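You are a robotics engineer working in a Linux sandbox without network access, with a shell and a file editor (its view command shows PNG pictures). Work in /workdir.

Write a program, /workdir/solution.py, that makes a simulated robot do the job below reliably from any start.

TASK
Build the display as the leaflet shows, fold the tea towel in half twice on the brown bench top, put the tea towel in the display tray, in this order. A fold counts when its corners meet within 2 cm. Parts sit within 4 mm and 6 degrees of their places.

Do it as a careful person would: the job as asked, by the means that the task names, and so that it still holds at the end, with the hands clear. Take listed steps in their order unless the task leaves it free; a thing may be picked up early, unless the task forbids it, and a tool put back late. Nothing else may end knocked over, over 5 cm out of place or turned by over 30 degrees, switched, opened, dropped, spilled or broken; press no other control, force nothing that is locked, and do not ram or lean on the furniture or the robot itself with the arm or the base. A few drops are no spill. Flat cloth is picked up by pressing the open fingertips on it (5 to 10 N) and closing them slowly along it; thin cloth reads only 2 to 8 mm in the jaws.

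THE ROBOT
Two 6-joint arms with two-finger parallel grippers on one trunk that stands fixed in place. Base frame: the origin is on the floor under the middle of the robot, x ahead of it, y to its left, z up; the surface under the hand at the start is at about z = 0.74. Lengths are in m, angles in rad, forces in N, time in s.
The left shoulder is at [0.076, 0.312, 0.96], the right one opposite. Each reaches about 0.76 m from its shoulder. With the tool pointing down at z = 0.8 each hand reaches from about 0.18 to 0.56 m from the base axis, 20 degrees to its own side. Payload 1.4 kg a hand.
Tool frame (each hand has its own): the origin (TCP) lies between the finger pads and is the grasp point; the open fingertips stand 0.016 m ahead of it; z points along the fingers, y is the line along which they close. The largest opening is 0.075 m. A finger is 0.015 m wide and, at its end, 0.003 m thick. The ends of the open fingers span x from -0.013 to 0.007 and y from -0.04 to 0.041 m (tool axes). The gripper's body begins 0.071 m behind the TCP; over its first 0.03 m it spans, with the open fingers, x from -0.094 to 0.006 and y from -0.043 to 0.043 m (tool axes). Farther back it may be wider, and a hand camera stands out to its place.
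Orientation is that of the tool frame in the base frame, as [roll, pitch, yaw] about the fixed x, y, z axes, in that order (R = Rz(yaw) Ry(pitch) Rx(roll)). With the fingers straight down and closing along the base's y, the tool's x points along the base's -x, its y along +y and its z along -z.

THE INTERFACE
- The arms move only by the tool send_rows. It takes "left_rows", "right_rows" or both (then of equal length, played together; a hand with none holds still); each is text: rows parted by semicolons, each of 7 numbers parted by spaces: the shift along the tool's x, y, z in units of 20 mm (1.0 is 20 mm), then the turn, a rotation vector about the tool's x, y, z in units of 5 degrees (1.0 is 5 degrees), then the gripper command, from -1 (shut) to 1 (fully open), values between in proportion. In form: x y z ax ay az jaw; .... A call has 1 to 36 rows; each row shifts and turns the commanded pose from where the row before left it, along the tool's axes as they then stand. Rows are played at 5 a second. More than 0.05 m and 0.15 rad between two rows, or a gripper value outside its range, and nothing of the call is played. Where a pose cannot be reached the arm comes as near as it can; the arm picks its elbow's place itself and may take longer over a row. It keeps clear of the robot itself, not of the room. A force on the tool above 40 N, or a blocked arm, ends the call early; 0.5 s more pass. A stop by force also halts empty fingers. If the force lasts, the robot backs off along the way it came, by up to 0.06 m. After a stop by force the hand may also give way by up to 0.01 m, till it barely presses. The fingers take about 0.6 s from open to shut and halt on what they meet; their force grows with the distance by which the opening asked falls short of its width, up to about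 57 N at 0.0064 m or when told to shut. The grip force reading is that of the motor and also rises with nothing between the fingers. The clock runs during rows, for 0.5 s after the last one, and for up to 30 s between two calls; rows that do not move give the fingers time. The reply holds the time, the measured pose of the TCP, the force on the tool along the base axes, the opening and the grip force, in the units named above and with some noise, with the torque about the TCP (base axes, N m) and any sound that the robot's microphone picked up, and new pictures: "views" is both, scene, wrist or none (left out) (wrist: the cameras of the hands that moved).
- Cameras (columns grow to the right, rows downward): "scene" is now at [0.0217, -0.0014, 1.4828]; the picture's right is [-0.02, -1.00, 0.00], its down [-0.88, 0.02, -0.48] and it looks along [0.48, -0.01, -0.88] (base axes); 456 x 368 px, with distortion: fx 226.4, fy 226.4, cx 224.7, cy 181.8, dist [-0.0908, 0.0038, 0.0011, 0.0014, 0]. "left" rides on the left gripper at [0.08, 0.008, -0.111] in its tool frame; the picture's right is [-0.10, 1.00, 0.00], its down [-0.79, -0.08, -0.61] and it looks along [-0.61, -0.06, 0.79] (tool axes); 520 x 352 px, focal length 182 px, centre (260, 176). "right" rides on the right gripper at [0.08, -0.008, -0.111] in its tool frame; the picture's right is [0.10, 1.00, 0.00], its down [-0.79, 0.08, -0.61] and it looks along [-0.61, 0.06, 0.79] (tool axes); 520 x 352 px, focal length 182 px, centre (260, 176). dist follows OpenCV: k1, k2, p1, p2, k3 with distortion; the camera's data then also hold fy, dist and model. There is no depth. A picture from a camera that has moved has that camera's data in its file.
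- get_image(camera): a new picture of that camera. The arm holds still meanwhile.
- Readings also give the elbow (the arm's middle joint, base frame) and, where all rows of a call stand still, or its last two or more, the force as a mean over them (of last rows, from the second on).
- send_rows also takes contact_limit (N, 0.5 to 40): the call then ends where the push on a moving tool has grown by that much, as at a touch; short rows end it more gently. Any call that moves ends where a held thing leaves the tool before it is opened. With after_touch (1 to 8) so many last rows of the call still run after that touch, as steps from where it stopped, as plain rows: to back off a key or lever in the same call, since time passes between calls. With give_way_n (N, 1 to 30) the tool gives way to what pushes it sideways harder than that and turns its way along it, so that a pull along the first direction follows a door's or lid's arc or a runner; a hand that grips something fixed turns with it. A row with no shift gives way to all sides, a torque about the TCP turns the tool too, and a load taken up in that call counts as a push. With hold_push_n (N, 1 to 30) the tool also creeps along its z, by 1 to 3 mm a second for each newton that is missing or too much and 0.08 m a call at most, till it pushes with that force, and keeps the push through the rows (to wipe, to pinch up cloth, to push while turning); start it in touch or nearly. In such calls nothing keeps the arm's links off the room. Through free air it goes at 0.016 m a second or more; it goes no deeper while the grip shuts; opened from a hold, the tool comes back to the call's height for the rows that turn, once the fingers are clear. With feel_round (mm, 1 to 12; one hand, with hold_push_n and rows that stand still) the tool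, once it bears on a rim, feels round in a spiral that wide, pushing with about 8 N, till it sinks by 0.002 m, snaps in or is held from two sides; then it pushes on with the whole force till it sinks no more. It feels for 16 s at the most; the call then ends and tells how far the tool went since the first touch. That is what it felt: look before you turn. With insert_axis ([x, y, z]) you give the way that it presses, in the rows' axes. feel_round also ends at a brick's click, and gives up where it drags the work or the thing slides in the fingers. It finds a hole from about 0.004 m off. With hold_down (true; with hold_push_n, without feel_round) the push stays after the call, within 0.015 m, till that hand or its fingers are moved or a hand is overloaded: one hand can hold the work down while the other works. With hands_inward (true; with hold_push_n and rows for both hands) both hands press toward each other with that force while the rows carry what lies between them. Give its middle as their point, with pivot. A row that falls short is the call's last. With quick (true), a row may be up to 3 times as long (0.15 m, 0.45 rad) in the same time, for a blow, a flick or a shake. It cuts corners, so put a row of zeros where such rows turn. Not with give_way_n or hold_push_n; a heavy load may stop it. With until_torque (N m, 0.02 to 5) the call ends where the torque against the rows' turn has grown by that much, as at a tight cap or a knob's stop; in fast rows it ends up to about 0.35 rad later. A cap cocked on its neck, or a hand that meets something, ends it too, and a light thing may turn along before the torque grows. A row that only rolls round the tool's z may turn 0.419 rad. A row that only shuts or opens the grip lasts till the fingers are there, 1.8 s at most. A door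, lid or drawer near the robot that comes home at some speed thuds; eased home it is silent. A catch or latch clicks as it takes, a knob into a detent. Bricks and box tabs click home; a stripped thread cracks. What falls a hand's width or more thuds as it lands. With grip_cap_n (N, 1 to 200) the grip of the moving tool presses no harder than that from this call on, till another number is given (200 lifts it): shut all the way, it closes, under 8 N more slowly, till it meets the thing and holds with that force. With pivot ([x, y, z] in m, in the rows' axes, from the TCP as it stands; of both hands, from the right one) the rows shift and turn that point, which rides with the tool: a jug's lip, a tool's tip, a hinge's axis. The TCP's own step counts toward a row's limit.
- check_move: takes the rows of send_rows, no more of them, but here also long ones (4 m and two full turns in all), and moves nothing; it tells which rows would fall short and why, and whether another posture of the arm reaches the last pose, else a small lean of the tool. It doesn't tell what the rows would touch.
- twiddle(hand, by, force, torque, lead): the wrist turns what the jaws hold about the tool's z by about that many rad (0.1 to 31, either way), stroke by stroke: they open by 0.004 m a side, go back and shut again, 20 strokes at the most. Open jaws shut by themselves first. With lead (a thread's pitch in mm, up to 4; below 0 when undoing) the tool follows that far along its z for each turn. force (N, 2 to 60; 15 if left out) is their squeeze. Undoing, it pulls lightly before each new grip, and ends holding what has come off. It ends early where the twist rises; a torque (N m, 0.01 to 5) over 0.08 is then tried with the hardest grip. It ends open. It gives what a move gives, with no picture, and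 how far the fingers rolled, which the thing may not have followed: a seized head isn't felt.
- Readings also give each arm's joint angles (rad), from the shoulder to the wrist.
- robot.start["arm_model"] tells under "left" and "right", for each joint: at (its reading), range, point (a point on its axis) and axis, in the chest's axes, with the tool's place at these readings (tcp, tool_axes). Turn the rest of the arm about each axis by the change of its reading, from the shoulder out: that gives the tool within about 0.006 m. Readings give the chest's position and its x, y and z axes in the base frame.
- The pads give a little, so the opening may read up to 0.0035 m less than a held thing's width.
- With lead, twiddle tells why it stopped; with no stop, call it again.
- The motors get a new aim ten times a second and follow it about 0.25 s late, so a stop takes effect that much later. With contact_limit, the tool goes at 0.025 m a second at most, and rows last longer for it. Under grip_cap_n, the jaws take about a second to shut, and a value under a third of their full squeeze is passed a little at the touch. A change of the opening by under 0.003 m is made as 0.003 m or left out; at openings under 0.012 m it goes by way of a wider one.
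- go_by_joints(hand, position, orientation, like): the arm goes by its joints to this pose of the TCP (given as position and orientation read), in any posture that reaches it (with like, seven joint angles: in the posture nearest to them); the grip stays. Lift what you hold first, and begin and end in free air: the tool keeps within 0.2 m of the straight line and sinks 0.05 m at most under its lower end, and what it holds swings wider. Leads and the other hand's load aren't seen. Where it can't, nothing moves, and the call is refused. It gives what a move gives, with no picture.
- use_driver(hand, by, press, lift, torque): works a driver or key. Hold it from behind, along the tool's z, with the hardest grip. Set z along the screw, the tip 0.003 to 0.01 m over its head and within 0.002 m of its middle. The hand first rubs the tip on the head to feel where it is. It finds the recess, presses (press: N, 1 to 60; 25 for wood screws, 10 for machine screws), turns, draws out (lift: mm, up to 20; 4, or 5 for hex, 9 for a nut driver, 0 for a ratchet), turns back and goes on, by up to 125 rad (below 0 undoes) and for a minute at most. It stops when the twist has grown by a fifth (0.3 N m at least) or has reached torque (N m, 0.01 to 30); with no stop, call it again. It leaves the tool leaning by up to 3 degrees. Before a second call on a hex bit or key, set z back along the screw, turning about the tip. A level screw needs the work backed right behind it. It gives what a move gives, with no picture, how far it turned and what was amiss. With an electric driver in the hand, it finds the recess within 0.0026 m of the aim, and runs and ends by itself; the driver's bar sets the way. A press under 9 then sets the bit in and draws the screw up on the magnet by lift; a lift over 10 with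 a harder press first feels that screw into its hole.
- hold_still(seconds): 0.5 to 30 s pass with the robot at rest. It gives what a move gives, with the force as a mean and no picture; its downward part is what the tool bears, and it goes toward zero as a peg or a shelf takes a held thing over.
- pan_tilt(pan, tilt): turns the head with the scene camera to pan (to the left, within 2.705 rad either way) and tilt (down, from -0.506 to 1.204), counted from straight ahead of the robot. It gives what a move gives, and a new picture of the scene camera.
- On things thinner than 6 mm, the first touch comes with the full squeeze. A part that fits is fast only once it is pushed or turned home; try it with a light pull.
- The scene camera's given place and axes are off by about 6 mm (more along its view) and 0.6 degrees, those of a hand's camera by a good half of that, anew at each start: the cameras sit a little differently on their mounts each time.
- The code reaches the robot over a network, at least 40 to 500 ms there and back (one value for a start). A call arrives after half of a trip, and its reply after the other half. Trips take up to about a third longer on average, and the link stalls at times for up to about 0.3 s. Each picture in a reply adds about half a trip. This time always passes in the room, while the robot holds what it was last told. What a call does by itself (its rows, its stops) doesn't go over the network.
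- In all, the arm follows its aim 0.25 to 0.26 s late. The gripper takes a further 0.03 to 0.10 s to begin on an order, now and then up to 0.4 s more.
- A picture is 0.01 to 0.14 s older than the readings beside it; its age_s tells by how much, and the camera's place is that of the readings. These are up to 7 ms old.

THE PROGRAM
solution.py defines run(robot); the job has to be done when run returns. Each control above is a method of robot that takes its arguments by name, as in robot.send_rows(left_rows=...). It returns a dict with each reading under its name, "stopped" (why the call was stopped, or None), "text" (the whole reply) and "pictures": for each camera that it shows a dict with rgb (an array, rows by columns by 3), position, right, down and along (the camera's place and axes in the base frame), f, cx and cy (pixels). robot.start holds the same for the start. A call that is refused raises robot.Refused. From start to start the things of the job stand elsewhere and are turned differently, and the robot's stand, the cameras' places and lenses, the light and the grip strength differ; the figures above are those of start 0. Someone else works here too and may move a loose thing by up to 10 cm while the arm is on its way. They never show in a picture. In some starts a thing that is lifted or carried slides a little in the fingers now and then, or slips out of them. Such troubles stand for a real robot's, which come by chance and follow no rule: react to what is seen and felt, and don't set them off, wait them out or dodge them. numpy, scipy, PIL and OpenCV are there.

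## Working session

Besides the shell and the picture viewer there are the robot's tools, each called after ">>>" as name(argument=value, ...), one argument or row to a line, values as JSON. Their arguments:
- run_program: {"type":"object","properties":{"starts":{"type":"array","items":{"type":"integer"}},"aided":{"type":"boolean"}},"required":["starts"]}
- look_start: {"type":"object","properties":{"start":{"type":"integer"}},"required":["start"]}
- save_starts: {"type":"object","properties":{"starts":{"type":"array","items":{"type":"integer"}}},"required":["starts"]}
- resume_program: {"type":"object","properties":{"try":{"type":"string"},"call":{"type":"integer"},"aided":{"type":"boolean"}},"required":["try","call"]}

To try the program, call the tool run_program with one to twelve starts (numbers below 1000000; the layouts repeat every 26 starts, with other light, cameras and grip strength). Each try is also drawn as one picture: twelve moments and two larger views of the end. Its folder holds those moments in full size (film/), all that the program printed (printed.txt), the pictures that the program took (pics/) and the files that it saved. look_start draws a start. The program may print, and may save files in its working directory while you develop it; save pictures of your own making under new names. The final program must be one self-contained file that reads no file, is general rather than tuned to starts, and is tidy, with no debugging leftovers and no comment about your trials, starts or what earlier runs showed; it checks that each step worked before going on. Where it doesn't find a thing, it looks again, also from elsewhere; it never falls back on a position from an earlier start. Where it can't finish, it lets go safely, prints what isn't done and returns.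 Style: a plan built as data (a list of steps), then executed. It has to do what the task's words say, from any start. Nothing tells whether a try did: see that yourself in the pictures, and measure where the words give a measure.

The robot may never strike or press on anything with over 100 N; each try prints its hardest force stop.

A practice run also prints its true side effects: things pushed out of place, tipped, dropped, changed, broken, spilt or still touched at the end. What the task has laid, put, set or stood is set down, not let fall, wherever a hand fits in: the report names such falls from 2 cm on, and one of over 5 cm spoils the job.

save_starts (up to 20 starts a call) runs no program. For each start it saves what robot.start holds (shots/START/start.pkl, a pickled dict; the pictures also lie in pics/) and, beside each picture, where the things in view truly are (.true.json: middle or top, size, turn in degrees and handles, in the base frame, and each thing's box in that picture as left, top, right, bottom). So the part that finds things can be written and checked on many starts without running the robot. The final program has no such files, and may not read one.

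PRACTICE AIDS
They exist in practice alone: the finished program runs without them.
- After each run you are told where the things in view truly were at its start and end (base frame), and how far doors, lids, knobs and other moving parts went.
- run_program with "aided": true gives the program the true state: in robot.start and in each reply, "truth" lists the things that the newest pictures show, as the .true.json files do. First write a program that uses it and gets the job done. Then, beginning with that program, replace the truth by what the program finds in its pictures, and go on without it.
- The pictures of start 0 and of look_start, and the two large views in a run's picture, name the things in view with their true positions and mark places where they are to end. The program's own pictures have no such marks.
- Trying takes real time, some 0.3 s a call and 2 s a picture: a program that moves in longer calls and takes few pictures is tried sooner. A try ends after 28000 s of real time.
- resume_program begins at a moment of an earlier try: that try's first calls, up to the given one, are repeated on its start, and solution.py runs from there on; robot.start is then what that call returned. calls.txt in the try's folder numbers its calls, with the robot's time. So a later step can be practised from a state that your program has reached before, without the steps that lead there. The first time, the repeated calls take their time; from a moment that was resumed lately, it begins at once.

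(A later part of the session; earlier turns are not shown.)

View /workdir/v/a.png

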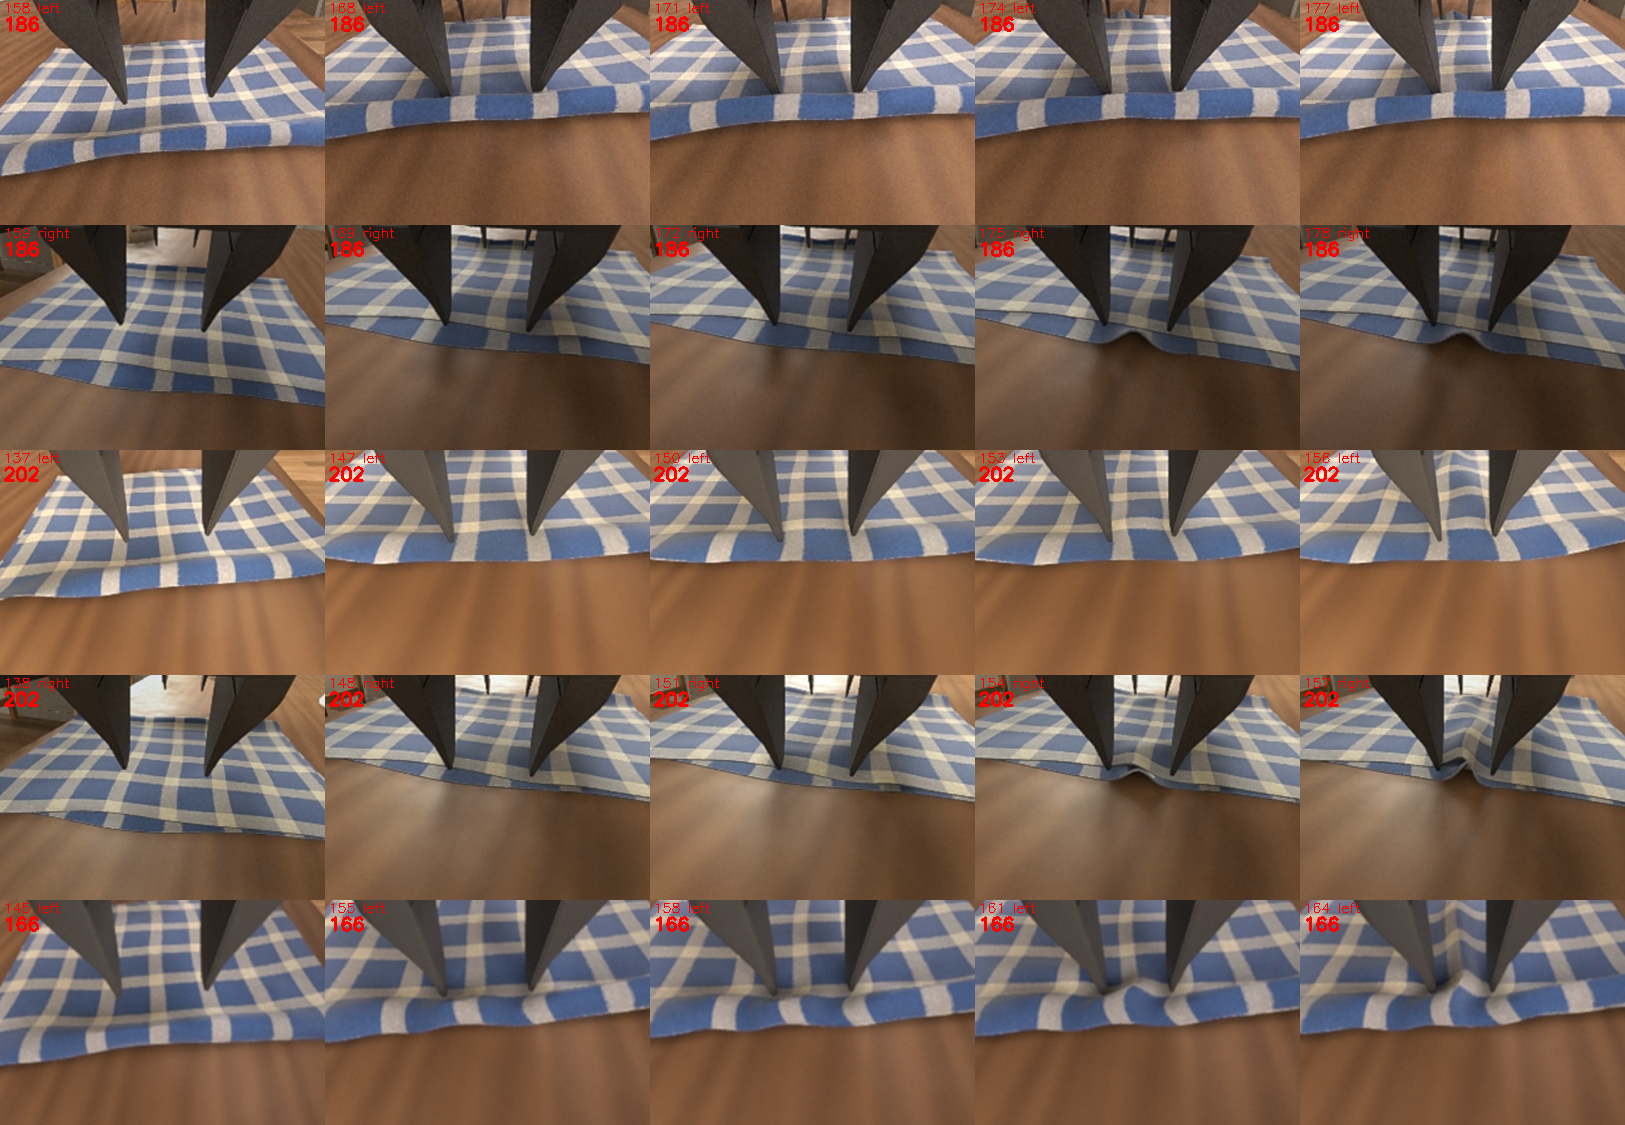

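```bash
cd /workdir && cat src/h_rig.py src/j_moves.py
```

```text
OPENING = 0.075
DEAD_BAND = np.radians([[-0.53, -1.45, -0.9, -0.9, -0.7, -0.7], [0.5, 1.2, 0.6, 0.7, 0.6, 0.65]])
BACKLASH = np.radians([0.16, 0, 0, 0, 0, 0])
STIFFNESS = np.array([80.0, 80, 80, 15, 10, 10])
SLACK = spread(1.5, 0.35)


class Trouble(Exception):
    """A step did not work out."""


def jaw_for(width):
    return float(np.clip(2 * width / OPENING - 1, -1, 1))


def motor_pose(reply, side):
    return pose(reply[side + "_position"], Rotation.from_euler("xyz", reply[side + "_orientation"]).as_matrix())


def joint_readings(reply, side):
    """The six joint angles, taken from the tool's pose where that gives them more finely."""
    q = np.delete(np.array(reply[side + "_joint angles"], float), 2)
    finer = ik(side, motor_pose(reply, side))
    return finer if finer is not None and np.abs(finer - q).max() < 0.004 else q


class Arm:
    """One arm: what its motors report, the aim that it was last given, and its calibrated frames."""

    def __init__(self, side, belief, start):
        self.side, self.belief = side, belief
        self.joints = Joints(belief, side, joint_readings(start, side))
        self.hand = Frame(belief, self.joints, pose(), SLACK)
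        mount = inv(motor_pose(start, side)) @ stated_pose(start["pictures"][side])
        self.camera = Frame(belief, self.hand, mount, spread(3.0, 0.4))
        self.aim, self.aim_known, self.jaw, self.holding = self.q, True, 1.0, 0.0
        self.band, self.way, self.turned = DEAD_BAND.copy(), np.zeros(6), self.q
        self.read(start)

    @property
    def q(self):
        return self.joints.q

    @property
    def tool(self):
        return self.hand.T

    def read(self, reply):
        """Takes new readings; the farther the arm has gone, the less is known of its slack."""
        motors = joint_readings(reply, self.side)
        q = self.turned = np.clip(self.turned, motors - BACKLASH, motors + BACKLASH)
        gone = np.linalg.norm(q - self.q)
        if gone > 0.003:
            keep = np.exp(-gone / 0.7)
            self.hand.local = blend(pose(), self.hand.local, keep)
            self.belief.forget(self.hand, SLACK * (1.02 - keep ** 2), keep)
        self.joints.q = q
        self.width = reply[self.side + "_gripper_width"]
        self.force = np.array(reply[self.side + "_contact_force"])

    def solve(self, T):
        """The motor readings at which the tool truly stands at T, or None."""
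        q = ik(self.side, inv(self.joints.parent.T) @ T @ inv(self.hand.local))
        return None if q is None else q - self.joints.local

    def need(self, T):
        """The motor readings for a pose, or for one a little nearer where the arm is too short."""
        for nearer in np.arange(0, 0.025, 0.002):
            q = self.solve(shifted(T, unit(arm_base(self.side) - T[:3, 3]) * nearer))
            if q is not None:
                return q
        raise Trouble(f"the {self.side} arm cannot reach {T[:3, 3].round(3)}")

    def pressing(self, T, point, force):
        """The joint angles to aim at, so that the tool, held up at T by a touch at a point, presses with this force."""
        q, local = self.need(T), apply(inv(T), point)
        levers = np.array([apply(self.tool_at(q + turn), local) - apply(self.tool_at(q), local) for turn in np.eye(6) * 1e-5])
        return q + levers @ force / 1e-5 / STIFFNESS

    def ease(self, T):
        """How far (rad) the arm stays from its limits and from full stretch with the tool at T."""
        q = self.solve(T)
        if q is None:
            return -1.0
        return min((q - Q_LOW).min(), (Q_HIGH - q).min(), 0.5 * (q[2] - FORE_BEND - 0.15))

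    def comfort(self, T):
        """Rates a pose: higher away from the limits and with a straighter wrist."""
        ease = self.ease(T)
        return ease if ease < 0 else min(ease, 0.35) - 0.05 * np.abs(self.solve(T)[4:] - (np.pi / 2, 0)).sum()

    def tool_at(self, q):
        return self.joints.parent.T @ fk(self.side, q + self.joints.local) @ self.hand.local

    def solids(self, q, width):
        """The hand's and the links' solids at these joint angles; the upper arm comes last."""
        base = self.joints.parent.T
        return (hand_solids(self.side, self.tool_at(q), width)
                + [(s, base @ T) for s, T in link_solids(self.side, q + self.joints.local)])

    def aims_for(self, qs):
        """Aims that lead each joint by its friction band, so that the arm itself follows qs."""
        aims, here, self.way = [], self.q, np.zeros(6)
        idle = np.radians(0.12)
        lead = np.clip(self.aim - self.q, self.band[0] + idle, self.band[1] - idle)
        for q in qs:
            going = np.abs(q - here) > np.radians(0.07)
            way = np.where(going, np.sign(q - here), self.way)
            self.way, self.turned = way, np.where(way != self.way, here, self.turned)
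            here = np.where(going, q, here)
            aim = here + np.where(self.way == 0, lead, np.where(self.way > 0, self.band[1], self.band[0]))
            aims.append(np.clip(aim, Q_LOW + 0.005, Q_HIGH - 0.005))
        return aims

    def learn(self):
        """After a move through free air, the lead of each joint that was to move shows its band's edge."""
        self.aim_known &= np.abs(self.aim - self.q).max() < np.radians(3.5)
        for edge, way in enumerate((-1, 1)):
            change = np.where(self.way == way, self.aim - self.q - self.band[edge], 0)
            self.band[edge] += change
            self.band[1 - edge] += 0.4 * change
        self.band = np.clip(self.band, DEAD_BAND - np.radians(0.9), DEAD_BAND + np.radians(0.9))


class Rig:
    """Both arms and the calls that move them."""

    def __init__(self, robot, belief):
        self.robot = robot
        self.arm = {side: Arm(side, belief, robot.start) for side in SIDE}
        self.stopped, self.slipped = None, False

    def take(self, reply):
        for arm in self.arm.values():
            arm.read(reply)
        self.stopped, self.slipped = reply["stopped"], "held thing left" in str(reply["stopped"])
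        return reply

    def rows_for(self, aims, jaws):
        """Joint aims and jaw commands, cut into steps that the robot accepts."""
        count = max(len(a) for a in aims.values())
        tracks, rows = {}, {side: [] for side in aims}
        for side, a in aims.items():
            arm = self.arm[side]
            j = list(jaws.get(side, [arm.jaw]))
            tracks[side] = [np.r_[arm.aim, arm.jaw]] + [np.r_[a[min(k, len(a) - 1)], j[min(k, len(j) - 1)]]
                                                        for k in range(count)]
        for k in range(count):
            gaps = [gap(fk(side, t[k]), fk(side, t[k + 1])) for side, t in tracks.items()]
            parts = 1 + int(max(max(d / 0.042, a / 0.13) for d, a in gaps))
            for side, t in tracks.items():
                rows[side] += list(np.linspace(t[k], t[k + 1], parts + 1)[1:])
        return rows

    def play(self, aims, jaws=None):
        """Sends joint aims, one list per arm. Returns whether all were played; a thing that leaves a hand ends them."""
        rows = self.rows_for(aims, jaws or {})
        for first in range(0, len(rows[next(iter(rows))]), 36):
            text = {}
            for side in rows:
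                poses = [fk(side, self.arm[side].aim)] + [fk(side, row) for row in rows[side][first:first + 36]]
                lines = []
                for A, B, row in zip(poses, poses[1:], rows[side][first:]):
                    D = inv(A) @ B
                    numbers = [*(D[:3, 3] / 0.02), *(rotvec(D[:3, :3]) / np.radians(5)), np.clip(row[6], -1, 1)]
                    lines.append(" ".join(f"{v:.5f}" for v in numbers))
                text[side + "_rows"] = "; ".join(lines)
            reply = self.take(self.robot.send_rows(**text))
            for side in rows:
                arm, last = self.arm[side], rows[side][first:first + 36][-1]
                arm.aim, arm.jaw = last[:6], last[6]
                if self.stopped or f"{side} hand out of reach" in reply["text"]:
                    arm.aim, arm.aim_known = arm.q, arm.aim_known and self.slipped
            if self.slipped:
                return False
            if self.stopped:
                raise Trouble(self.stopped)
        return True

    def resync(self, side):
        """Gives the arm its own place as its aim, after a call that left the aim unknown."""
        arm = self.arm[side]
        q, M = arm.q, fk(side, arm.q)
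        angles = Rotation.from_matrix(M[:3, :3]).as_euler("xyz")
        self.take(self.robot.go_by_joints(hand=side, position=M[:3, 3].tolist(), orientation=angles.tolist(),
                                          like=np.insert(q, 2, 0.0).tolist()))
        arm.aim, arm.aim_known, arm.band = q, True, DEAD_BAND.copy()

    def track(self, paths, jaws=None, free=True):
        """Moves the arms through lists of joint angles; `free` says that they touch nothing."""
        aims = {side: self.arm[side].aims_for(qs) for side, qs in paths.items()}
        done = self.play({side: a + a[-1:] for side, a in aims.items()}, jaws)
        if done and free:
            for side in paths:
                self.arm[side].learn()
        return done

    def follow(self, paths, **options):
        """Moves the tools through lists of poses."""
        return self.track({side: [self.arm[side].need(T) for T in poses] for side, poses in paths.items()}, **options)

    def move(self, side, T, stride=0.02, turn=0.1, **options):
        return self.follow({side: line(self.arm[side].tool, T, stride, turn)}, **options)

    def settle(self, goals, within=0.001, tries=4):
        """Corrects small misses of the tools in free air."""
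        for _ in range(tries):
            off = {side: [T] for side, T in goals.items() if np.dot(gap(self.arm[side].tool, T), (1, 0.06)) > within}
            if not off:
                return
            self.follow(off)

    def work_jaws(self, widths, rest=3):
        """Takes the jaws through lists of widths while the arms hold still."""
        return self.play({side: [self.arm[side].aim] * (len(steps) + rest) for side, steps in widths.items()},
                         {side: [jaw_for(width) for width in steps] for side, steps in widths.items()})

    def set_jaws(self, widths, rows=1, rest=3):
        return self.work_jaws({side: np.linspace((self.arm[side].jaw + 1) * OPENING / 2, width, rows + 1)[1:]
                               for side, width in widths.items()}, rest)


OTHER = {"left": "right", "right": "left"}
SIGHT = np.array([-np.sin(0.26), 0, np.cos(0.26)])
EYE = np.array([0.08, 0, -0.111])


def viewpoint(target, distance, heading, tilt, aside=0.0):
    """The tool pose at which the hand's camera sees a target just past the fingers, or to one side of them."""
    R = tool_axes(heading, tilt)
    return pose(target - R @ SIGHT * distance, rz(aside) @ R) @ pose(-EYE)


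def drawn_back(T, distance):
    return T @ pose([0, 0, -distance])


def grow_trees(start, goal, passable):
    """Joint angles that lead from start to goal, found by growing a tree from each end; or None."""
    rng, trees = np.random.default_rng(0), [[[start]], [[goal]]]
    low = np.maximum(np.minimum(start, goal) - 0.8, Q_LOW + (0.05, 0.05, 0.45, 0.05, 0.05, 0.05))
    high = np.minimum(np.maximum(start, goal) + 0.8, Q_HIGH - 0.05)

    def nearest(tree, q):
        return min(tree, key=lambda branch: np.linalg.norm((branch[-1] - q) * (3, 3, 2, 1, 1, 0.7)))

    for k in range(500):
        aim = rng.uniform(low, high)
        branch = nearest(trees[k % 2], aim)
        q = branch[-1] + (aim - branch[-1]) * rng.uniform(0.05, 0.5)
        if passable(branch[-1], q):
            trees[k % 2].append(branch + [q])
            other = nearest(trees[1 - k % 2], q)
            if passable(q, other[-1]):
                way, stops = (branch + [q] + other[::-1])[::1 - 2 * (k % 2)], [start]
                while len(way) > 1:
                    way = way[next((j for j in range(len(way) - 1, 1, -1) if passable(way[0], way[j])), 1):]
                    stops.append(way[0])
                return stops
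    return None


class Mover:
    """Moves the arms through the room without touching what is known to be there."""

    def __init__(self, world):
        self.world, self.rig, self.arm = world, world.rig, world.arm
        self.care = 1.0

    def held(self, side):
        return [thing for thing in self.world.things if thing.parent is self.arm[side].hand]

    def obstacles(self, side, ignore=(), other_arm=True):
        other, held = self.arm[OTHER[side]], self.held(side)
        things = [s for thing in self.world.things if thing not in ignore and thing not in held for s in thing.solids]
        return things + BENCH + BEAM + (other.solids(other.q, other.width) if other_arm else [])

    def room(self, side, q, obstacles, width=None, enough=0.03, load=True):
        """The least distance of the arm, and what it holds, from the obstacles at these joint angles."""
        arm = self.arm[side]
        solids = arm.solids(q, arm.width if width is None else width)
        held = [s for thing in self.held(side) if load for s in placed(thing.shape.solids, arm.tool_at(q) @ thing.local)]
        return min(clearance(solids[:-1] + held, obstacles, enough), clearance(solids[:-3] + held, solids[-1:], enough))

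    def fits(self, side, T, obstacles, margin, ease=0.1, **options):
        """Whether a pose keeps its margins to obstacles and limits; both shrink with `care` when a plan is hard to find."""
        arm, margin = self.arm[side], max(margin * self.care, 0.0005)
        return arm.ease(T) > ease * self.care and self.room(side, arm.solve(T), obstacles, enough=margin, **options) >= margin

    def within_reach(self, side, T):
        """The pose, drawn in toward the shoulder as far as needed."""
        inward = unit((arm_base(side) - T[:3, 3]) * (1, 1, 0))
        for _ in range(20):
            if self.arm[side].ease(T) > 0.1:
                break
            T = shifted(T, inward * 0.015)
        return T

    def route(self, side, T):
        """A clear way to a pose, as joint angles, or None."""
        arm, obstacles = self.arm[side], self.obstacles(side)
        ends, poses = [arm.q, arm.need(T)], [arm.tool, T]
        rooms = [self.room(side, q, obstacles) for q in ends]

        def steps(a, b):
            count = 1 + int(max(gap(arm.tool_at(a), arm.tool_at(b))[0] / 0.025, np.abs(b - a).max() / 0.1))
            return list(np.linspace(a, b, count + 1)[1:])

        def clear(q):
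            away = [np.dot(gap(arm.tool_at(q), P), (1, 0.05)) for P in poses]
            need = min(margin, *(room - 0.003 + 12 * margin * d for room, d in zip(rooms, away)))
            return self.room(side, q, obstacles, enough=max(need, 0.001)) >= need

        def passable(a, b):
            path = steps(a, b)
            return all(clear(q) for q in path[3::4] + path[1::4] + path[::2])

        for margin in (0.025, 0.012):
            stops = None
            for lifts in ((), (0.04, 0.04), (0.1, 0.03), (0.03, 0.1), (0.1, 0.1), (0.17, 0.17)):
                detour = [self.within_reach(side, shifted(P, UP * lift)) for P, lift in zip(poses, lifts)]
                if all(arm.ease(P) > 0.02 for P in detour):
                    way = [ends[0], *map(arm.solve, detour), ends[1]]
                    if all(map(passable, way, way[1:])):
                        stops = way
                        break
            stops = stops or grow_trees(*ends, passable)
            if stops:
                return [q for a, b in zip(stops, stops[1:]) for q in steps(a, b)]
        return None

    def go(self, side, T):
        """Goes to a pose through free air."""
        arm = self.arm[side]
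        for _ in range(2):
            if not arm.aim_known:
                self.rig.resync(side)
            path = self.route(side, T)
            if path is None:
                raise Trouble(f"no clear way for the {side} arm")
            before = path[-2] if len(path) > 1 else arm.q
            path[-1:] = [before + (path[-1] - before) * share for share in (0.6, 0.9, 1.0)]
            if not self.rig.track({side: path}):
                raise Trouble(f"something has left the {side} hand")
            if arm.aim_known:
                return
        raise Trouble(f"the {side} arm does not follow its aim")

    def park(self, side):
        """Takes a hand out to its own side, clear of the head's view."""
        self.go(side, pose([0.36, -0.56 * SIDE[side], 1.1], tool_axes(-0.35 * SIDE[side], 1.3)))

    def make_way(self, side, place):
        """Parks a hand that is near a place where the other one is to work."""
        if np.linalg.norm((self.arm[side].tool[:3, 3] - place)[:2]) < 0.35:
            self.park(side)

    def viewpoints(self, side, target, wishes, more_obstacles=()):
        """Clear poses near the wished (distance, heading from the shoulder's, tilt) that look at a target."""
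        outward, obstacles = heading_of(target - arm_base(side)), self.obstacles(side) + list(more_obstacles)
        for distance, heading, tilt in wishes:
            for more in (0, 0.04, 0.08, 0.14):
                T = self.within_reach(side, viewpoint(target, distance + more, outward + heading, tilt + more))
                if self.fits(side, T, obstacles, 0.03):
                    yield T
                    break
```

```bash
cd /workdir && cat src/n_display.py
```

```text
LABEL_DEPTH, POST_DEPTH, SIGN_DEPTH, HOOP_DEPTH = 0.014, 0.022, 0.02, 0.018
SIGN_SEAT = np.array([0, RAIL_Y, RAIL_Z - POST_DEPTH + 0.11 - SIGN_DEPTH])
HOOP_SEAT = SIGN_SEAT + UP * (0.05 - HOOP_DEPTH)
# How a part can shift in its socket. The posts rock in their holes, and with them the sign.
ROCKING = spread(0, np.array([2.5, 1, 0]))
PLAY = {LABEL: SEATED, POST: SEATED + spread(0, np.array([1.5, 1.5, 0])), HOOP: SEATED + spread(0, np.array([0, 0, 2.5])),
        SIGN: SEATED / 3 + doubt_about(UP * (SIGN_DEPTH - 0.11), np.eye(3), ROCKING, pose())}
WATCH_VIEWS = [(heading, tilt, aside) for heading in (-0.9, -0.6, -0.3, 0, 0.3, 0.6) for tilt in (1.1, 0.9, 0.7)
               for aside in (-0.5, 0, 0.5)]


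# Ways into a tight socket. A part leans so that one corner dips in, slides to the socket's wall and is stood up
# against that. Each way gives that corner and where it first touches (mm along and across), then its stages: the
# lean along and across and the twist (degrees), and the force along, across and up (N).
ASTRAY = 13
PEG_WAY = ((0, 6), (0, -4), [(0, 20, 0, 0, 3, -2), (0, 20, 0, 0, 2, -3), (0, 0, 0, 0, 1.2, -3.5)])
WAYS = {
    POST: PEG_WAY,
    HOOP: PEG_WAY,
    SIGN: ((0, 6), (0, 4), [(0, 20, 0, 0, -2.5, -2), (0, 20, 0, 1.5, -1.2, -2), (0, 20, 0, -1.5, -1.2, -2),
                            (0, 0, 0, 0, -1, -4)]),
    LABEL: ((35, 6), (-4, -4), [(7, 20, 3, 3, 2.5, -2), (7, 20, 3, 3, 0.6, -2), (0, 20, 3, 1.5, 0.3, -2.5),
                                (0, 20, 0, 0, 2, -2), (0, 0, 0, 0, 1.2, -4)]),
}


class Socket:
    """The place of a part: its pose on the thing that takes it, and how deep it goes in there."""

    def __init__(self, host, point, depth):
        self.host, self.local, self.depth = host, pose(np.array(point) - UP * depth), depth
        self.misses = 0

    @property
    def T(self):
        return self.host.T @ self.local


class Entry:
    """One way of a part into its socket: its turn there, and the directions along and across."""

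    def __init__(self, socket, shape, turn, along, across):
        self.socket, self.turn, self.axes = socket, pose(R=rz(turn)), np.array([along, across, UP])
        corner, start, stages = WAYS[shape]
        self.corner, self.start = np.array(corner) @ self.axes[:2] / 1000, np.array([*start, 0.0])
        self.leans, self.forces = np.hsplit(np.array(stages, float), 2)

    @property
    def seat(self):
        return self.socket.T @ self.turn

    def pose(self, lean, at):
        """The part's pose at this lean, with its corner so many mm from the socket's mouth."""
        place = self.corner + UP * self.socket.depth + at @ self.axes / 1000
        R = rot(np.cross(*self.axes[:2]) * np.radians(lean[2])) @ rot(np.cross(UP, np.radians(lean) @ self.axes))
        return self.socket.T @ pose(place, R) @ pose(-self.corner) @ self.turn

    def over(self, height):
        return self.pose(self.leans[0], self.start + UP * height)

    def holds(self, T):
        """Whether a part at T sits in the socket."""
        off = inv(self.seat) @ T
        return np.hypot(*off[:2, 3]) < 0.009 and off[2, 3] < 0.004 and off[2, 2] > np.cos(0.14)

    def reached(self, T):
        """Where the corner is, with the part at T."""
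        place = apply(inv(self.socket.T) @ T @ inv(self.turn), self.corner)
        return self.axes @ (place - self.corner - UP * self.socket.depth) * 1000


class Builder(Handler):
    """Moves the tray and fits the parts of the display."""

    def tray_path(self, goal):
        """Poses that slide the tray toward a goal, swerving round the towel and the leaflet."""
        world = self.world
        outlines = [world.towel.corners] + [world.leaflet.corners] * world.leaflet.known
        return slide_path(on_bench(world.tray.T), goal, TRAY.corners, outlines, 0.02)

    def move_tray(self, goal):
        tray, arm = self.world.tray, self.arm["right"]
        for attempt in range(5):
            self.locate(tray)
            path = self.tray_path(goal)
            distance, angle = gap(tray.T, path[-1])
            if distance + 0.2 * angle < 0.02 + 0.008 * attempt:
                return
            for count in (len(path), len(path) * 2 // 3, len(path) // 3):
                poses = [tray.T] + path[:count][::-3]
                rated = [(min(min(arm.ease(T @ g.T) for T in poses), 0.3) - 0.3 * g.cost, g) for g in TRAY_GRASPS]
                grasp = next((g for ease, g in sorted(rated, key=lambda entry: -entry[0])
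                              if ease > 0.03 and self.can_hold("right", tray, g, tray.T, 0.008)), None)
                if grasp:
                    self.drag_tray(grasp, goal, count / len(path))
                    break
        raise Trouble("the tray does not get to its place")

    def drag_tray(self, grasp, goal, share):
        tray, arm = self.world.tray, self.arm["right"]
        self.come_to("right", tray, grasp)
        self.rig.set_jaws({"right": 0.0}, rows=5)
        path, G = self.tray_path(goal), inv(on_bench(tray.T)) @ arm.tool
        if arm.width > 0.002:
            path = path[:round(len(path) * share)]
            aims = [T @ G for T in path]
            for _ in range(2):
                self.rig.follow({"right": aims}, free=False)
                tray.put(None, on_bench(arm.tool @ inv(G)), STANDING, STANDING)
                if not self.look("right", [tray]) or gap(tray.T, path[-1])[0] > 0.04 or self.rig.stopped:
                    break
                aims, G = line(aims[-1], path[-1] @ inv(on_bench(tray.T)) @ aims[-1], 0.008, 0.03), inv(on_bench(tray.T)) @ arm.tool
            self.rig.move("right", arm.tool, free=False)
        self.let_go("right", grasp.opening, 0.07)
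        self.look("right", [tray])

    def building_place(self):
        towel = self.world.towel.corners
        return pose([max(0.36, towel[:, 0].min() + 0.09), towel[:, 1].min() - 0.06 - RAIL_Y, BENCH_Z])

    def entries(self, part, grasp, socket):
        """The entries by which the right hand can bring a part into its socket with this grasp, the best first."""
        arm, count = self.arm["right"], 24 if part.shape is POST else 2
        obstacles = self.obstacles("right", [part], other_arm=False)

        def awkward(turn):
            T = socket.T @ pose(R=rz(turn)) @ grasp.T
            return -arm.comfort(T) - 0.25 * T[1, 2]

        for turn in sorted(np.arange(count) * 2 * np.pi / count, key=awkward)[:8]:
            if not self.can_hold("right", part, grasp, socket.T @ pose(R=rz(turn)), 0.003, True):
                continue
            if part.shape in (POST, HOOP):
                closing = unit(rz(turn) @ grasp.T[:3, 1] * (1, 1, 0))
                ways = [(np.cross(closing, UP), s * closing) for s in (1, -1)]
            else:
                ways = [(a * X_AXIS, b * Y_AXIS) for a in (1, -1) for b in (1, -1)]
            entries = [Entry(socket, part.shape, turn, *axes) for axes in ways]
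            for entry in sorted(entries, key=lambda e: (e.over(0) @ grasp.T)[2, 2] - arm.comfort(e.over(0) @ grasp.T)):
                tools = [entry.pose(lean, -UP * 5) @ grasp.T for lean in np.unique(entry.leans, axis=0)]
                if self.can_lift("right", entry.over(0) @ grasp.T, 0.025) and all(
                        self.fits("right", T, obstacles, 0.004, width=grasp.width, load=False) for T in tools):
                    yield entry

    def holds(self, part, T):
        """The ways in which a part can be picked up from T."""
        sides = [side for side, s in SIDE.items() if s * T[1, 3] < 0.16 or self.care < 0.3]
        holds = [(side, g) for side in sides for g in GRASPS[part.shape]
                 if self.can_lift(side, T @ g.aim, 0.035) and self.can_hold(side, part, g, T)]
        return sorted(holds, key=lambda hold: hold[1].cost - 2 * min(0.25, self.arm[hold[0]].ease(T @ hold[1].aim)))

    def relay_places(self, part, rest):
        """Free poses between the arms at which a part can be set down and taken up again."""
        near = self.world.towel.corners[:, 0].min() + 0.02 + 0.3 * np.ptp(part.shape.corners, axis=0).max()
        others = [s for thing in self.world.things if thing is not part for s in thing.solids]
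        for yaw in np.radians([0, 180, 25, -25, 155, 205, 55, -55, 125, 235, 90, 270]):
            for dx, y in ((0, 0), (0, 0.07), (0, -0.07), (0.06, 0)):
                T = pose([max(0.33, near) + dx, y, BENCH_Z + 0.001], rz(yaw)) @ rest
                if clearance(placed(part.shape.solids, T), others) >= 0.03:
                    yield T

    def put_down(self, side, part):
        """Sets a part down between the arms in any way that the hand can, the steadiest first."""
        grasp, shape = Grasp(inv(part.local), self.arm[side].width), part.shape
        rests = [FLAT[0] @ rz(k * np.pi / 6) for k in range(12)] if shape is POST else [np.eye(3)] * (shape is not HOOP) + [*FLAT]
        for self.care, tilt in product((1.0, 0.3), (0, 0.12, -0.12, 0.25, -0.25, 0.6, -0.6, 1.0, -1.0)):
            for R in [R @ rot(axis * tilt) for R in rests for axis in (grasp.T[:3, 1], grasp.T[:3, 0])]:
                for T in self.relay_places(part, pose(-UP * (shape.corners @ R[2]).min(), R)):
                    if self.can_hold(side, part, grasp, T, leaving=True) and self.can_lift(side, T @ grasp.T, 0.04):
                        self.set_down(side, part, T)
                        return part.lose()

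    def way_on(self, part, holds, socket):
        """The best of these holds for getting a part to its socket, and the move that follows it; or None."""
        fitting = cache(lambda grasp: any(self.entries(part, grasp, socket)))
        for side, grasp in holds:
            if side == "right" and (grasp.cost < 0.3 or part.shape in (POST, HOOP)) and fitting(grasp):
                return side, grasp, (self.insert, part, socket)
        if part.shape in (LABEL, SIGN):
            finals = [g for g in GRASPS[part.shape] if g.cost < 0.3 and fitting(g)]
            places = [T for T in self.relay_places(part, pose()) if any(self.can_hold("right", part, g, T) for g in finals)]
            for side, grasp in holds:
                for T in places:
                    if self.can_hold(side, part, grasp, T, leaving=True) and self.can_lift(side, T @ grasp.T, 0.04):
                        return side, grasp, (self.set_down, side, part, T)
        pairs = [(grasp, final) for side, grasp in holds if side == "left" for final in GRASPS[part.shape]
                 if final.cost < 1.3 and np.linalg.norm((grasp.T - final.T) @ (0, 0, PAD, 1)) > 0.012]
        for margin in (0.015, 0.007):
            for grasp, final in sorted(pairs, key=lambda pair: pair[0].cost + pair[1].cost):
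                if fitting(final) and self.hands_clear(grasp, final, margin * max(self.care, 0.4)):
                    T = self.meeting(part, grasp, final)
                    if T is not None:
                        return "left", grasp, (self.hand_over, part, final, T)
        return None

    def fit(self, part, socket):
        """Brings a part from wherever it is into its socket."""
        for _ in range(14):
            side = self.holder(part)
            if not side:
                self.locate(part)
                if part.parent is socket.host:
                    return
            for self.care in (1.0, 0.5, 0.15):
                holds = [(side, Grasp(inv(part.local), self.arm[side].width))] if side else self.holds(part, part.T)
                way = self.way_on(part, holds, socket)
                if way:
                    break
            else:
                if side:
                    self.put_down(side, part)
                raise Trouble(f"no way to get the {part.name} to its place")
            if side:
                way[2][0](*way[2][1:])
            else:
                self.pick(way[0], part, way[1])
        raise Trouble(f"the {part.name} does not get to its place")

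    def watch_poses(self, part, entry):
        """Two poses from which the left camera sees a part over its socket from different sides, the better one last."""
        left, right = self.arm["left"], self.arm["right"]
        tool, mouth = entry.seat @ inv(part.local), entry.seat[:3, 3] + UP * entry.socket.depth
        busy = [s for P in (shifted(tool, UP * 0.03), tool, drawn_back(tool, 0.04))
                for s in right.solids(right.need(P), right.width + LOOSE)]
        fixed = right.solids(right.q, right.width) + [s for thing in self.world.things if thing is not part for s in thing.solids]
        edges = apply(part.T, part.shape.edges[:, :3])
        marks, rated = edges[edges[:, 2] < part.middle[2]], []
        obstacles, outward = self.obstacles("left") + busy, heading_of(mouth - arm_base("left"))
        for heading, tilt, aside in WATCH_VIEWS:
            poses = (viewpoint(mouth, distance, outward + heading, tilt, aside) for distance in np.arange(0.19, 0.44, 0.04))
            P = next((P for P in poses if self.fits("left", P, obstacles, 0.03)), None)
            if P is None:
                continue
            eye = (P @ left.camera.local)[:3, 3]
            screens = [(s, Q, 0.002) for s, Q in fixed + fingers(P, OPENING)]
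            sight = unit(mouth - eye)
            rated.append((0.3 * abs(sight @ right.tool[:3, 1]) + 0.8 * min(-sight[2], 0.45) - 0.1 * abs(aside)
                          - hidden(eye, marks, screens).mean() - 2 * np.linalg.norm(eye - mouth), sight, P))
        if not rated:
            raise Trouble(f"the left camera gets no view of the {part.name}'s place")
        best = max(rated, key=lambda view: view[0])
        other = max(rated, key=lambda view: view[0] + np.linalg.norm(np.cross(view[1], best[1])))
        return [other[2], best[2]][other is best:]

    def insert(self, part, socket):
        arm, world = self.arm["right"], self.world
        entries = list(islice(self.entries(part, Grasp(inv(part.local), arm.width), socket), 1 + socket.misses % 4))
        entry = entries[socket.misses % 4 % len(entries)]
        display = [thing for thing in world.things if world.tray in (thing, thing.parent)]
        with suppress(Missing):
            self.confirm("scene", world.tray)
        self.make_way("left", socket.T[:3, 3])
        self.open_hand("left")
        self.carry_to("right", part, entry.over(15))
        with suppress(Missing):
            self.confirm("right", world.tray)
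        seen = self.look("right", display[1:])
        for P in self.watch_poses(part, entry):
            self.go("left", P)
            seen += self.look("left", display + [part])
        seen += self.look("right", display + [part])
        self.check_width("right", part)
        if socket.host not in seen:
            raise Trouble(f"the {socket.host.name} is not where it was")
        if np.dot(gap(part.T, entry.over(15)), (1, 0.1)) > 0.035:
            return
        home = self.slide_in(part, entry)
        if home and part.shape in (SIGN, HOOP):
            self.rig.move("right", shifted(entry.seat, (part.T - entry.seat)[:3, 3] * UP) @ inv(part.local), 0.003, 0.02, free=False)
            world.belief.forget(world.sign, PLAY[SIGN], 1.0)
        elif home:
            world.tray.local = shifted(world.tray.T, (part.T - entry.seat)[:3, 3] * (0.7, 0.7, 0))
            self.rig.move("right", arm.tool, free=False)
        world.belief.forget(world.tray, STANDING / 3, 1.0)
        world.belief.forget(part, part.play / 3, 1.0)
        if not (home and part in self.look_twice(display + [part]) and entry.holds(part.T)):
            socket.misses += 1
            self.rig.move("right", shifted(arm.tool, UP * (0.015 - entry.reached(part.T)[2] / 1000)), 0.003, free=False)
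            return
        part.put(socket.host, entry.seat, PLAY[part.shape], PLAY[part.shape])
        self.let_go("right", arm.width + LOOSE)
        if part not in self.look_twice(display + [part]):
            raise Trouble(f"the {part.name} has not stayed in its place")

    def display_true(self):
        """Whether a close look from two sides shows the sign upright, and the hoop on it and in line with it."""
        world, seen = self.world, []
        self.locate(world.tray)
        for part in (world.sign, world.hoop):
            world.belief.forget(part, part.play, 1.0)
        for heading in (0.7, -0.7):
            side = self.look_closely(world.sign.middle, [(0.26, heading * share, 0.55) for share in (1, 0.5, 0)])
            seen += self.look(side, [world.tray, world.sign, world.hoop])
        if world.sign not in seen:
            raise Trouble("the sign is not to be seen on its posts")
        off = inv(world.tray.T @ pose(HOOP_SEAT)) @ world.hoop.T
        self.note("%d,%d,%d" % (*apply(off, HOOP.middle)[:2] * 1000, np.degrees(off[1, 0])))
        return np.hypot(*apply(off, HOOP.middle)[:2]) < 0.0045 and abs(off[1, 0]) < 0.09

    def true_up(self, anyway=False):
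        """Stands the sign upright and turns the hoop into line, by gripping the hoop just where it belongs."""
        world = self.world
        for attempt in range(3):
            if (attempt or not anyway) and self.display_true():
                return
            seat, self.care = world.tray.T @ pose(HOOP_SEAT), 1.0
            holds = [(side, g) for side, g in self.holds(world.hoop, seat) if g.cost < 0.3 and g.width < 0.01]
            if not holds:
                raise Trouble("the hoop is out of reach")
            side, grasp = holds[0]
            self.make_way(OTHER[side], seat[:3, 3])
            self.open_hand(side, 0.045)
            self.go(side, self.stand_off(side, seat @ grasp.T, 0.07))
            self.confirm(side, world.tray)
            seat = world.tray.T @ pose(HOOP_SEAT)
            self.rig.move(side, seat @ grasp.T, 0.008)
            self.rig.settle({side: seat @ grasp.T}, 0.001, 3)
            self.rig.set_jaws({side: 0.0}, rows=10)
            self.let_go(side, 0.03)
            for part, place in ((world.sign, SIGN_SEAT), (world.hoop, HOOP_SEAT)):
                part.put(part.parent, world.tray.T @ pose(place), part.play / 4, part.play)
        raise Trouble("the display does not stand true")

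    def look_twice(self, things):
        return self.look("right", things) + self.look("left", things)

    def press(self, part, entry, stops):
        """Moves the part through leans, places of its corner and forces there. Returns where the corner gets to."""
        arm, path = self.arm["right"], []
        for lean, at, force in stops:
            T = entry.pose(lean, at)
            corner = apply(T @ inv(entry.turn), entry.corner)
            path.append(arm.pressing(T @ inv(part.local), corner, entry.socket.T[:3, :3] @ (force @ entry.axes)))
        if not (self.rig.track({"right": path}, free=False) and arm.aim_known):
            raise Trouble(f"the {part.name} cannot be led to its place")
        return entry.reached(part.T)

    def slide_in(self, part, entry):
        """Feels a part into its socket. Returns whether the hand has gone all the way."""
        lean, force, depth = entry.leans[0], -1.5 * UP, entry.socket.depth * 1000
        kept = np.array([part.shape is LABEL, 1, 1])
        self.rig.move("right", entry.over(6) @ inv(part.local), 0.005)
        self.rig.settle({"right": entry.over(6) @ inv(part.local)}, 0.0015, 2)
        self.check_width("right", part)
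        at = self.press(part, entry, [(lean, entry.start + UP * z, force * (z < 0)) for z in (3, 0, -1)])
        for next_lean, next_force in zip(entry.leans, entry.forces):
            count = 3 + int(np.abs(next_lean - lean).max() / 2.5)
            at = self.press(part, entry, [(lean + (next_lean - lean) * k / count, at * kept,
                                           force + (next_force - force) * min(1, k / 3)) for k in range(1, count + 1)])
            lean, force = next_lean, next_force
            if abs(at[1]) > ASTRAY:
                return False
        for _ in range(4):
            if at[2] < 1 - depth or np.hypot(*at[:2]) > ASTRAY:
                break
            before, at = at, self.press(part, entry, [(lean, at * kept - UP * z, -4 * UP) for z in (1, 2, 3)])
            if at[2] > before[2] - 1.5:
                break
        return at[2] < 4 - depth and abs(at[1]) <= ASTRAY
```

```bash
cd /workdir && grep -n "TRAY\b" src/f_shapes.py | head; sed -n '/^TRAY =/,/^[A-Z]* =/p' src/f_shapes.py; sed -n '/^class Outline/,/^class World/p' src/i_world.py; sed -n '/def cloth_points/,/def stripe(/p;/def trace_towel/,$p' src/i_world.py; grep -n "def " src/i_world.py | tr '\n' ' '; cat dt2.sh; cat dt.py 2>/dev/null | head -60
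```

```text
73:TRAY = Shape([box(0.235, 0.324, 0, 0.005)] + [
TRAY = Shape([box(0.235, 0.324, 0, 0.005)] + [
    slabs((x0, x1, y0, y1, 0), (x0, x1, y0, y1, RAIL_Z)) for x0, x1, y0, y1 in (
        (-0.1175, 0.1175, 0.132, 0.162), (-0.1175, 0.1175, -0.162, -0.156),
        (-0.1175, -0.1115, -0.162, 0.162), (0.1115, 0.1175, -0.162, 0.162))],
    [loop(0.1175, -0.162, 0.162, z, 0.012) for z in (0, RAIL_Z)]
    + [loop(0.1115, -0.156, 0.132, z, 0.016) for z in (0.005, RAIL_Z)]
    + [loop(0.036, RAIL_Y - 0.0066, RAIL_Y + 0.0066, RAIL_Z, 0.004)]
    + [circle(pose([s * HOLE_X, RAIL_Y, RAIL_Z]), 0.0063) for s in (-1, 1)], "pine",
    lattice((-0.1, 0.1), (-0.145, 0.125), (0.015, 0.015), (5, 6, 1)),
    pits=np.array([[(s * x, RAIL_Y, RAIL_Z) for x in pair] for s in (-1, 1) for pair in ((HOLE_X, 0.08), (0.025, 0.09), (0.008, 0.1))]))
LEAFLET = Shape([slabs((-0.21, 0.21, -0.097, 0.097, 0), (-0.21, 0.21, -0.004, 0.004, 0.265))],
class Outline:
    """The towel as it lies: a rectangle on the bench, and the points at which its sides were last seen."""

    def __init__(self, T, size):
        self.T, self.size, self.seen = T, np.array(size, float), [np.zeros((0, 3))] * 4

    @property
    def middle(self):
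        return self.T[:3, 3]

    @property
    def corners(self):
        return apply(self.T, lattice((-0.5, 0.5), (-0.5, 0.5), (0, 0), (2, 2, 1)) * np.r_[self.size, 0])

    def complete(self, size, front):
        """Places a side that is hidden or hangs over the bench's edge by the opposite side and the towel's known size."""
        for k, out in enumerate(FACING):
            hanging = apply(self.T, out * size[k % 2] / 2)[0] < front + 0.02
            if (hanging or len(self.seen[k]) < 0.6 * len(self.seen[k - 2])) and self.T[0, :3] @ out < -0.7:
                self.T = self.T @ pose(out * (size - self.size)[k % 2] / 2)
                self.size[k % 2] = size[k % 2]

    def fit(self, seen):
        """Moves the sides onto points that were seen on them; a side without any follows the opposite one."""
        side = np.concatenate([np.full(len(points), k) for k, points in enumerate(seen)])
        P, n = apply(inv(self.T), np.vstack(seen)), FACING[side]
        A, b = np.c_[np.eye(4)[side], np.cross(P, n)[:, 2]], (P * n).sum(1) - np.tile(self.size / 2, 2)[side]
        habit = np.array([[1, 0, 1, 0, 0], [0, 1, 0, 1, 0]])
        prior, weights = habit.T @ habit * 0.3 + np.eye(5) * 1e-4, np.ones(len(b))
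        for width in (0.01, 0.005, 0.003, 0.003):
            d = np.linalg.solve(A.T @ (A * weights[:, None]) + prior, A.T @ (b * weights))
            weights = 1 / (1 + ((A @ d - b) / width) ** 2)
        self.T = self.T @ pose(R=rz(-d[4])) @ pose([*(d[:2] - d[2:4]) / 2, 0])
        self.size, self.seen = self.size + d[:2] + d[2:4], seen


class World:
    def trace_towel(self, view):
        """Refines the towel's outline from its edges in a picture."""
        towel = self.towel
        seen = [self.cloth_edge(view, towel.T @ pose(UP * 0.002, rz((k - 1) * np.pi / 2)), towel.size[1 - k % 2] / 2 - 0.008,
                                towel.size[k % 2] / 2) for k in range(4)]
        if sum(map(len, seen)) > 10:
            towel.fit(seen)
16:    def __init__(self, belief, name, shape): 20:    def put(self, parent, T, doubt, play): 25:    def lose(self): 30:    def solids(self): 34:    def middle(self): 38:    def corners(self): 42:def doubt_about(point, R, doubt, T): 48:def on_bench(T, rest=pose()): 57:    def __init__(self, points, uv): 65:    def __init__(self, T, size): 69:    def middle(self): 73:    def corners(self): 76:    def complete(self, size, front): 84:    def fit(self, seen): 101:    def __init__(self, robot): 113:    def picture(self, camera): 117:    def turn_head(self, pan, tilt): 122:    def screens(self, view, thing=None): 135:    def sight_fingertips(self, side): 152:    def see(self, view, thing): 174:    def orient_tray(self, view): 186:    def orient_board(self, view, thing): 202:    def seeds(self, view, thing, rest, near, radius): 219:    def find(self, view, thing, near, radius, any_way=False, seeds=None): 252:    def cloth_map(self, view, cell): 261:    def find_towel(self, view): 281:    def towel_moved(self, view): 290:    def bench_front(self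, view): 301:    def read_stripes(self, view): 306:    def stripe(self, view, T, length=CHECK, width=0.02): 319:    def cloth_strip(self, view, T): 327:    def cloth_edge(self, view, T, half, out, reach=0.03): 340:    def trace_towel(self, view): (OMP_NUM_THREADS=1 python3 t30.py $1 > /tmp/a.txt & OMP_NUM_THREADS=1 python3 t30.py $2 > /tmp/b.txt; wait); cat /tmp/a.txt /tmp/b.txt
```

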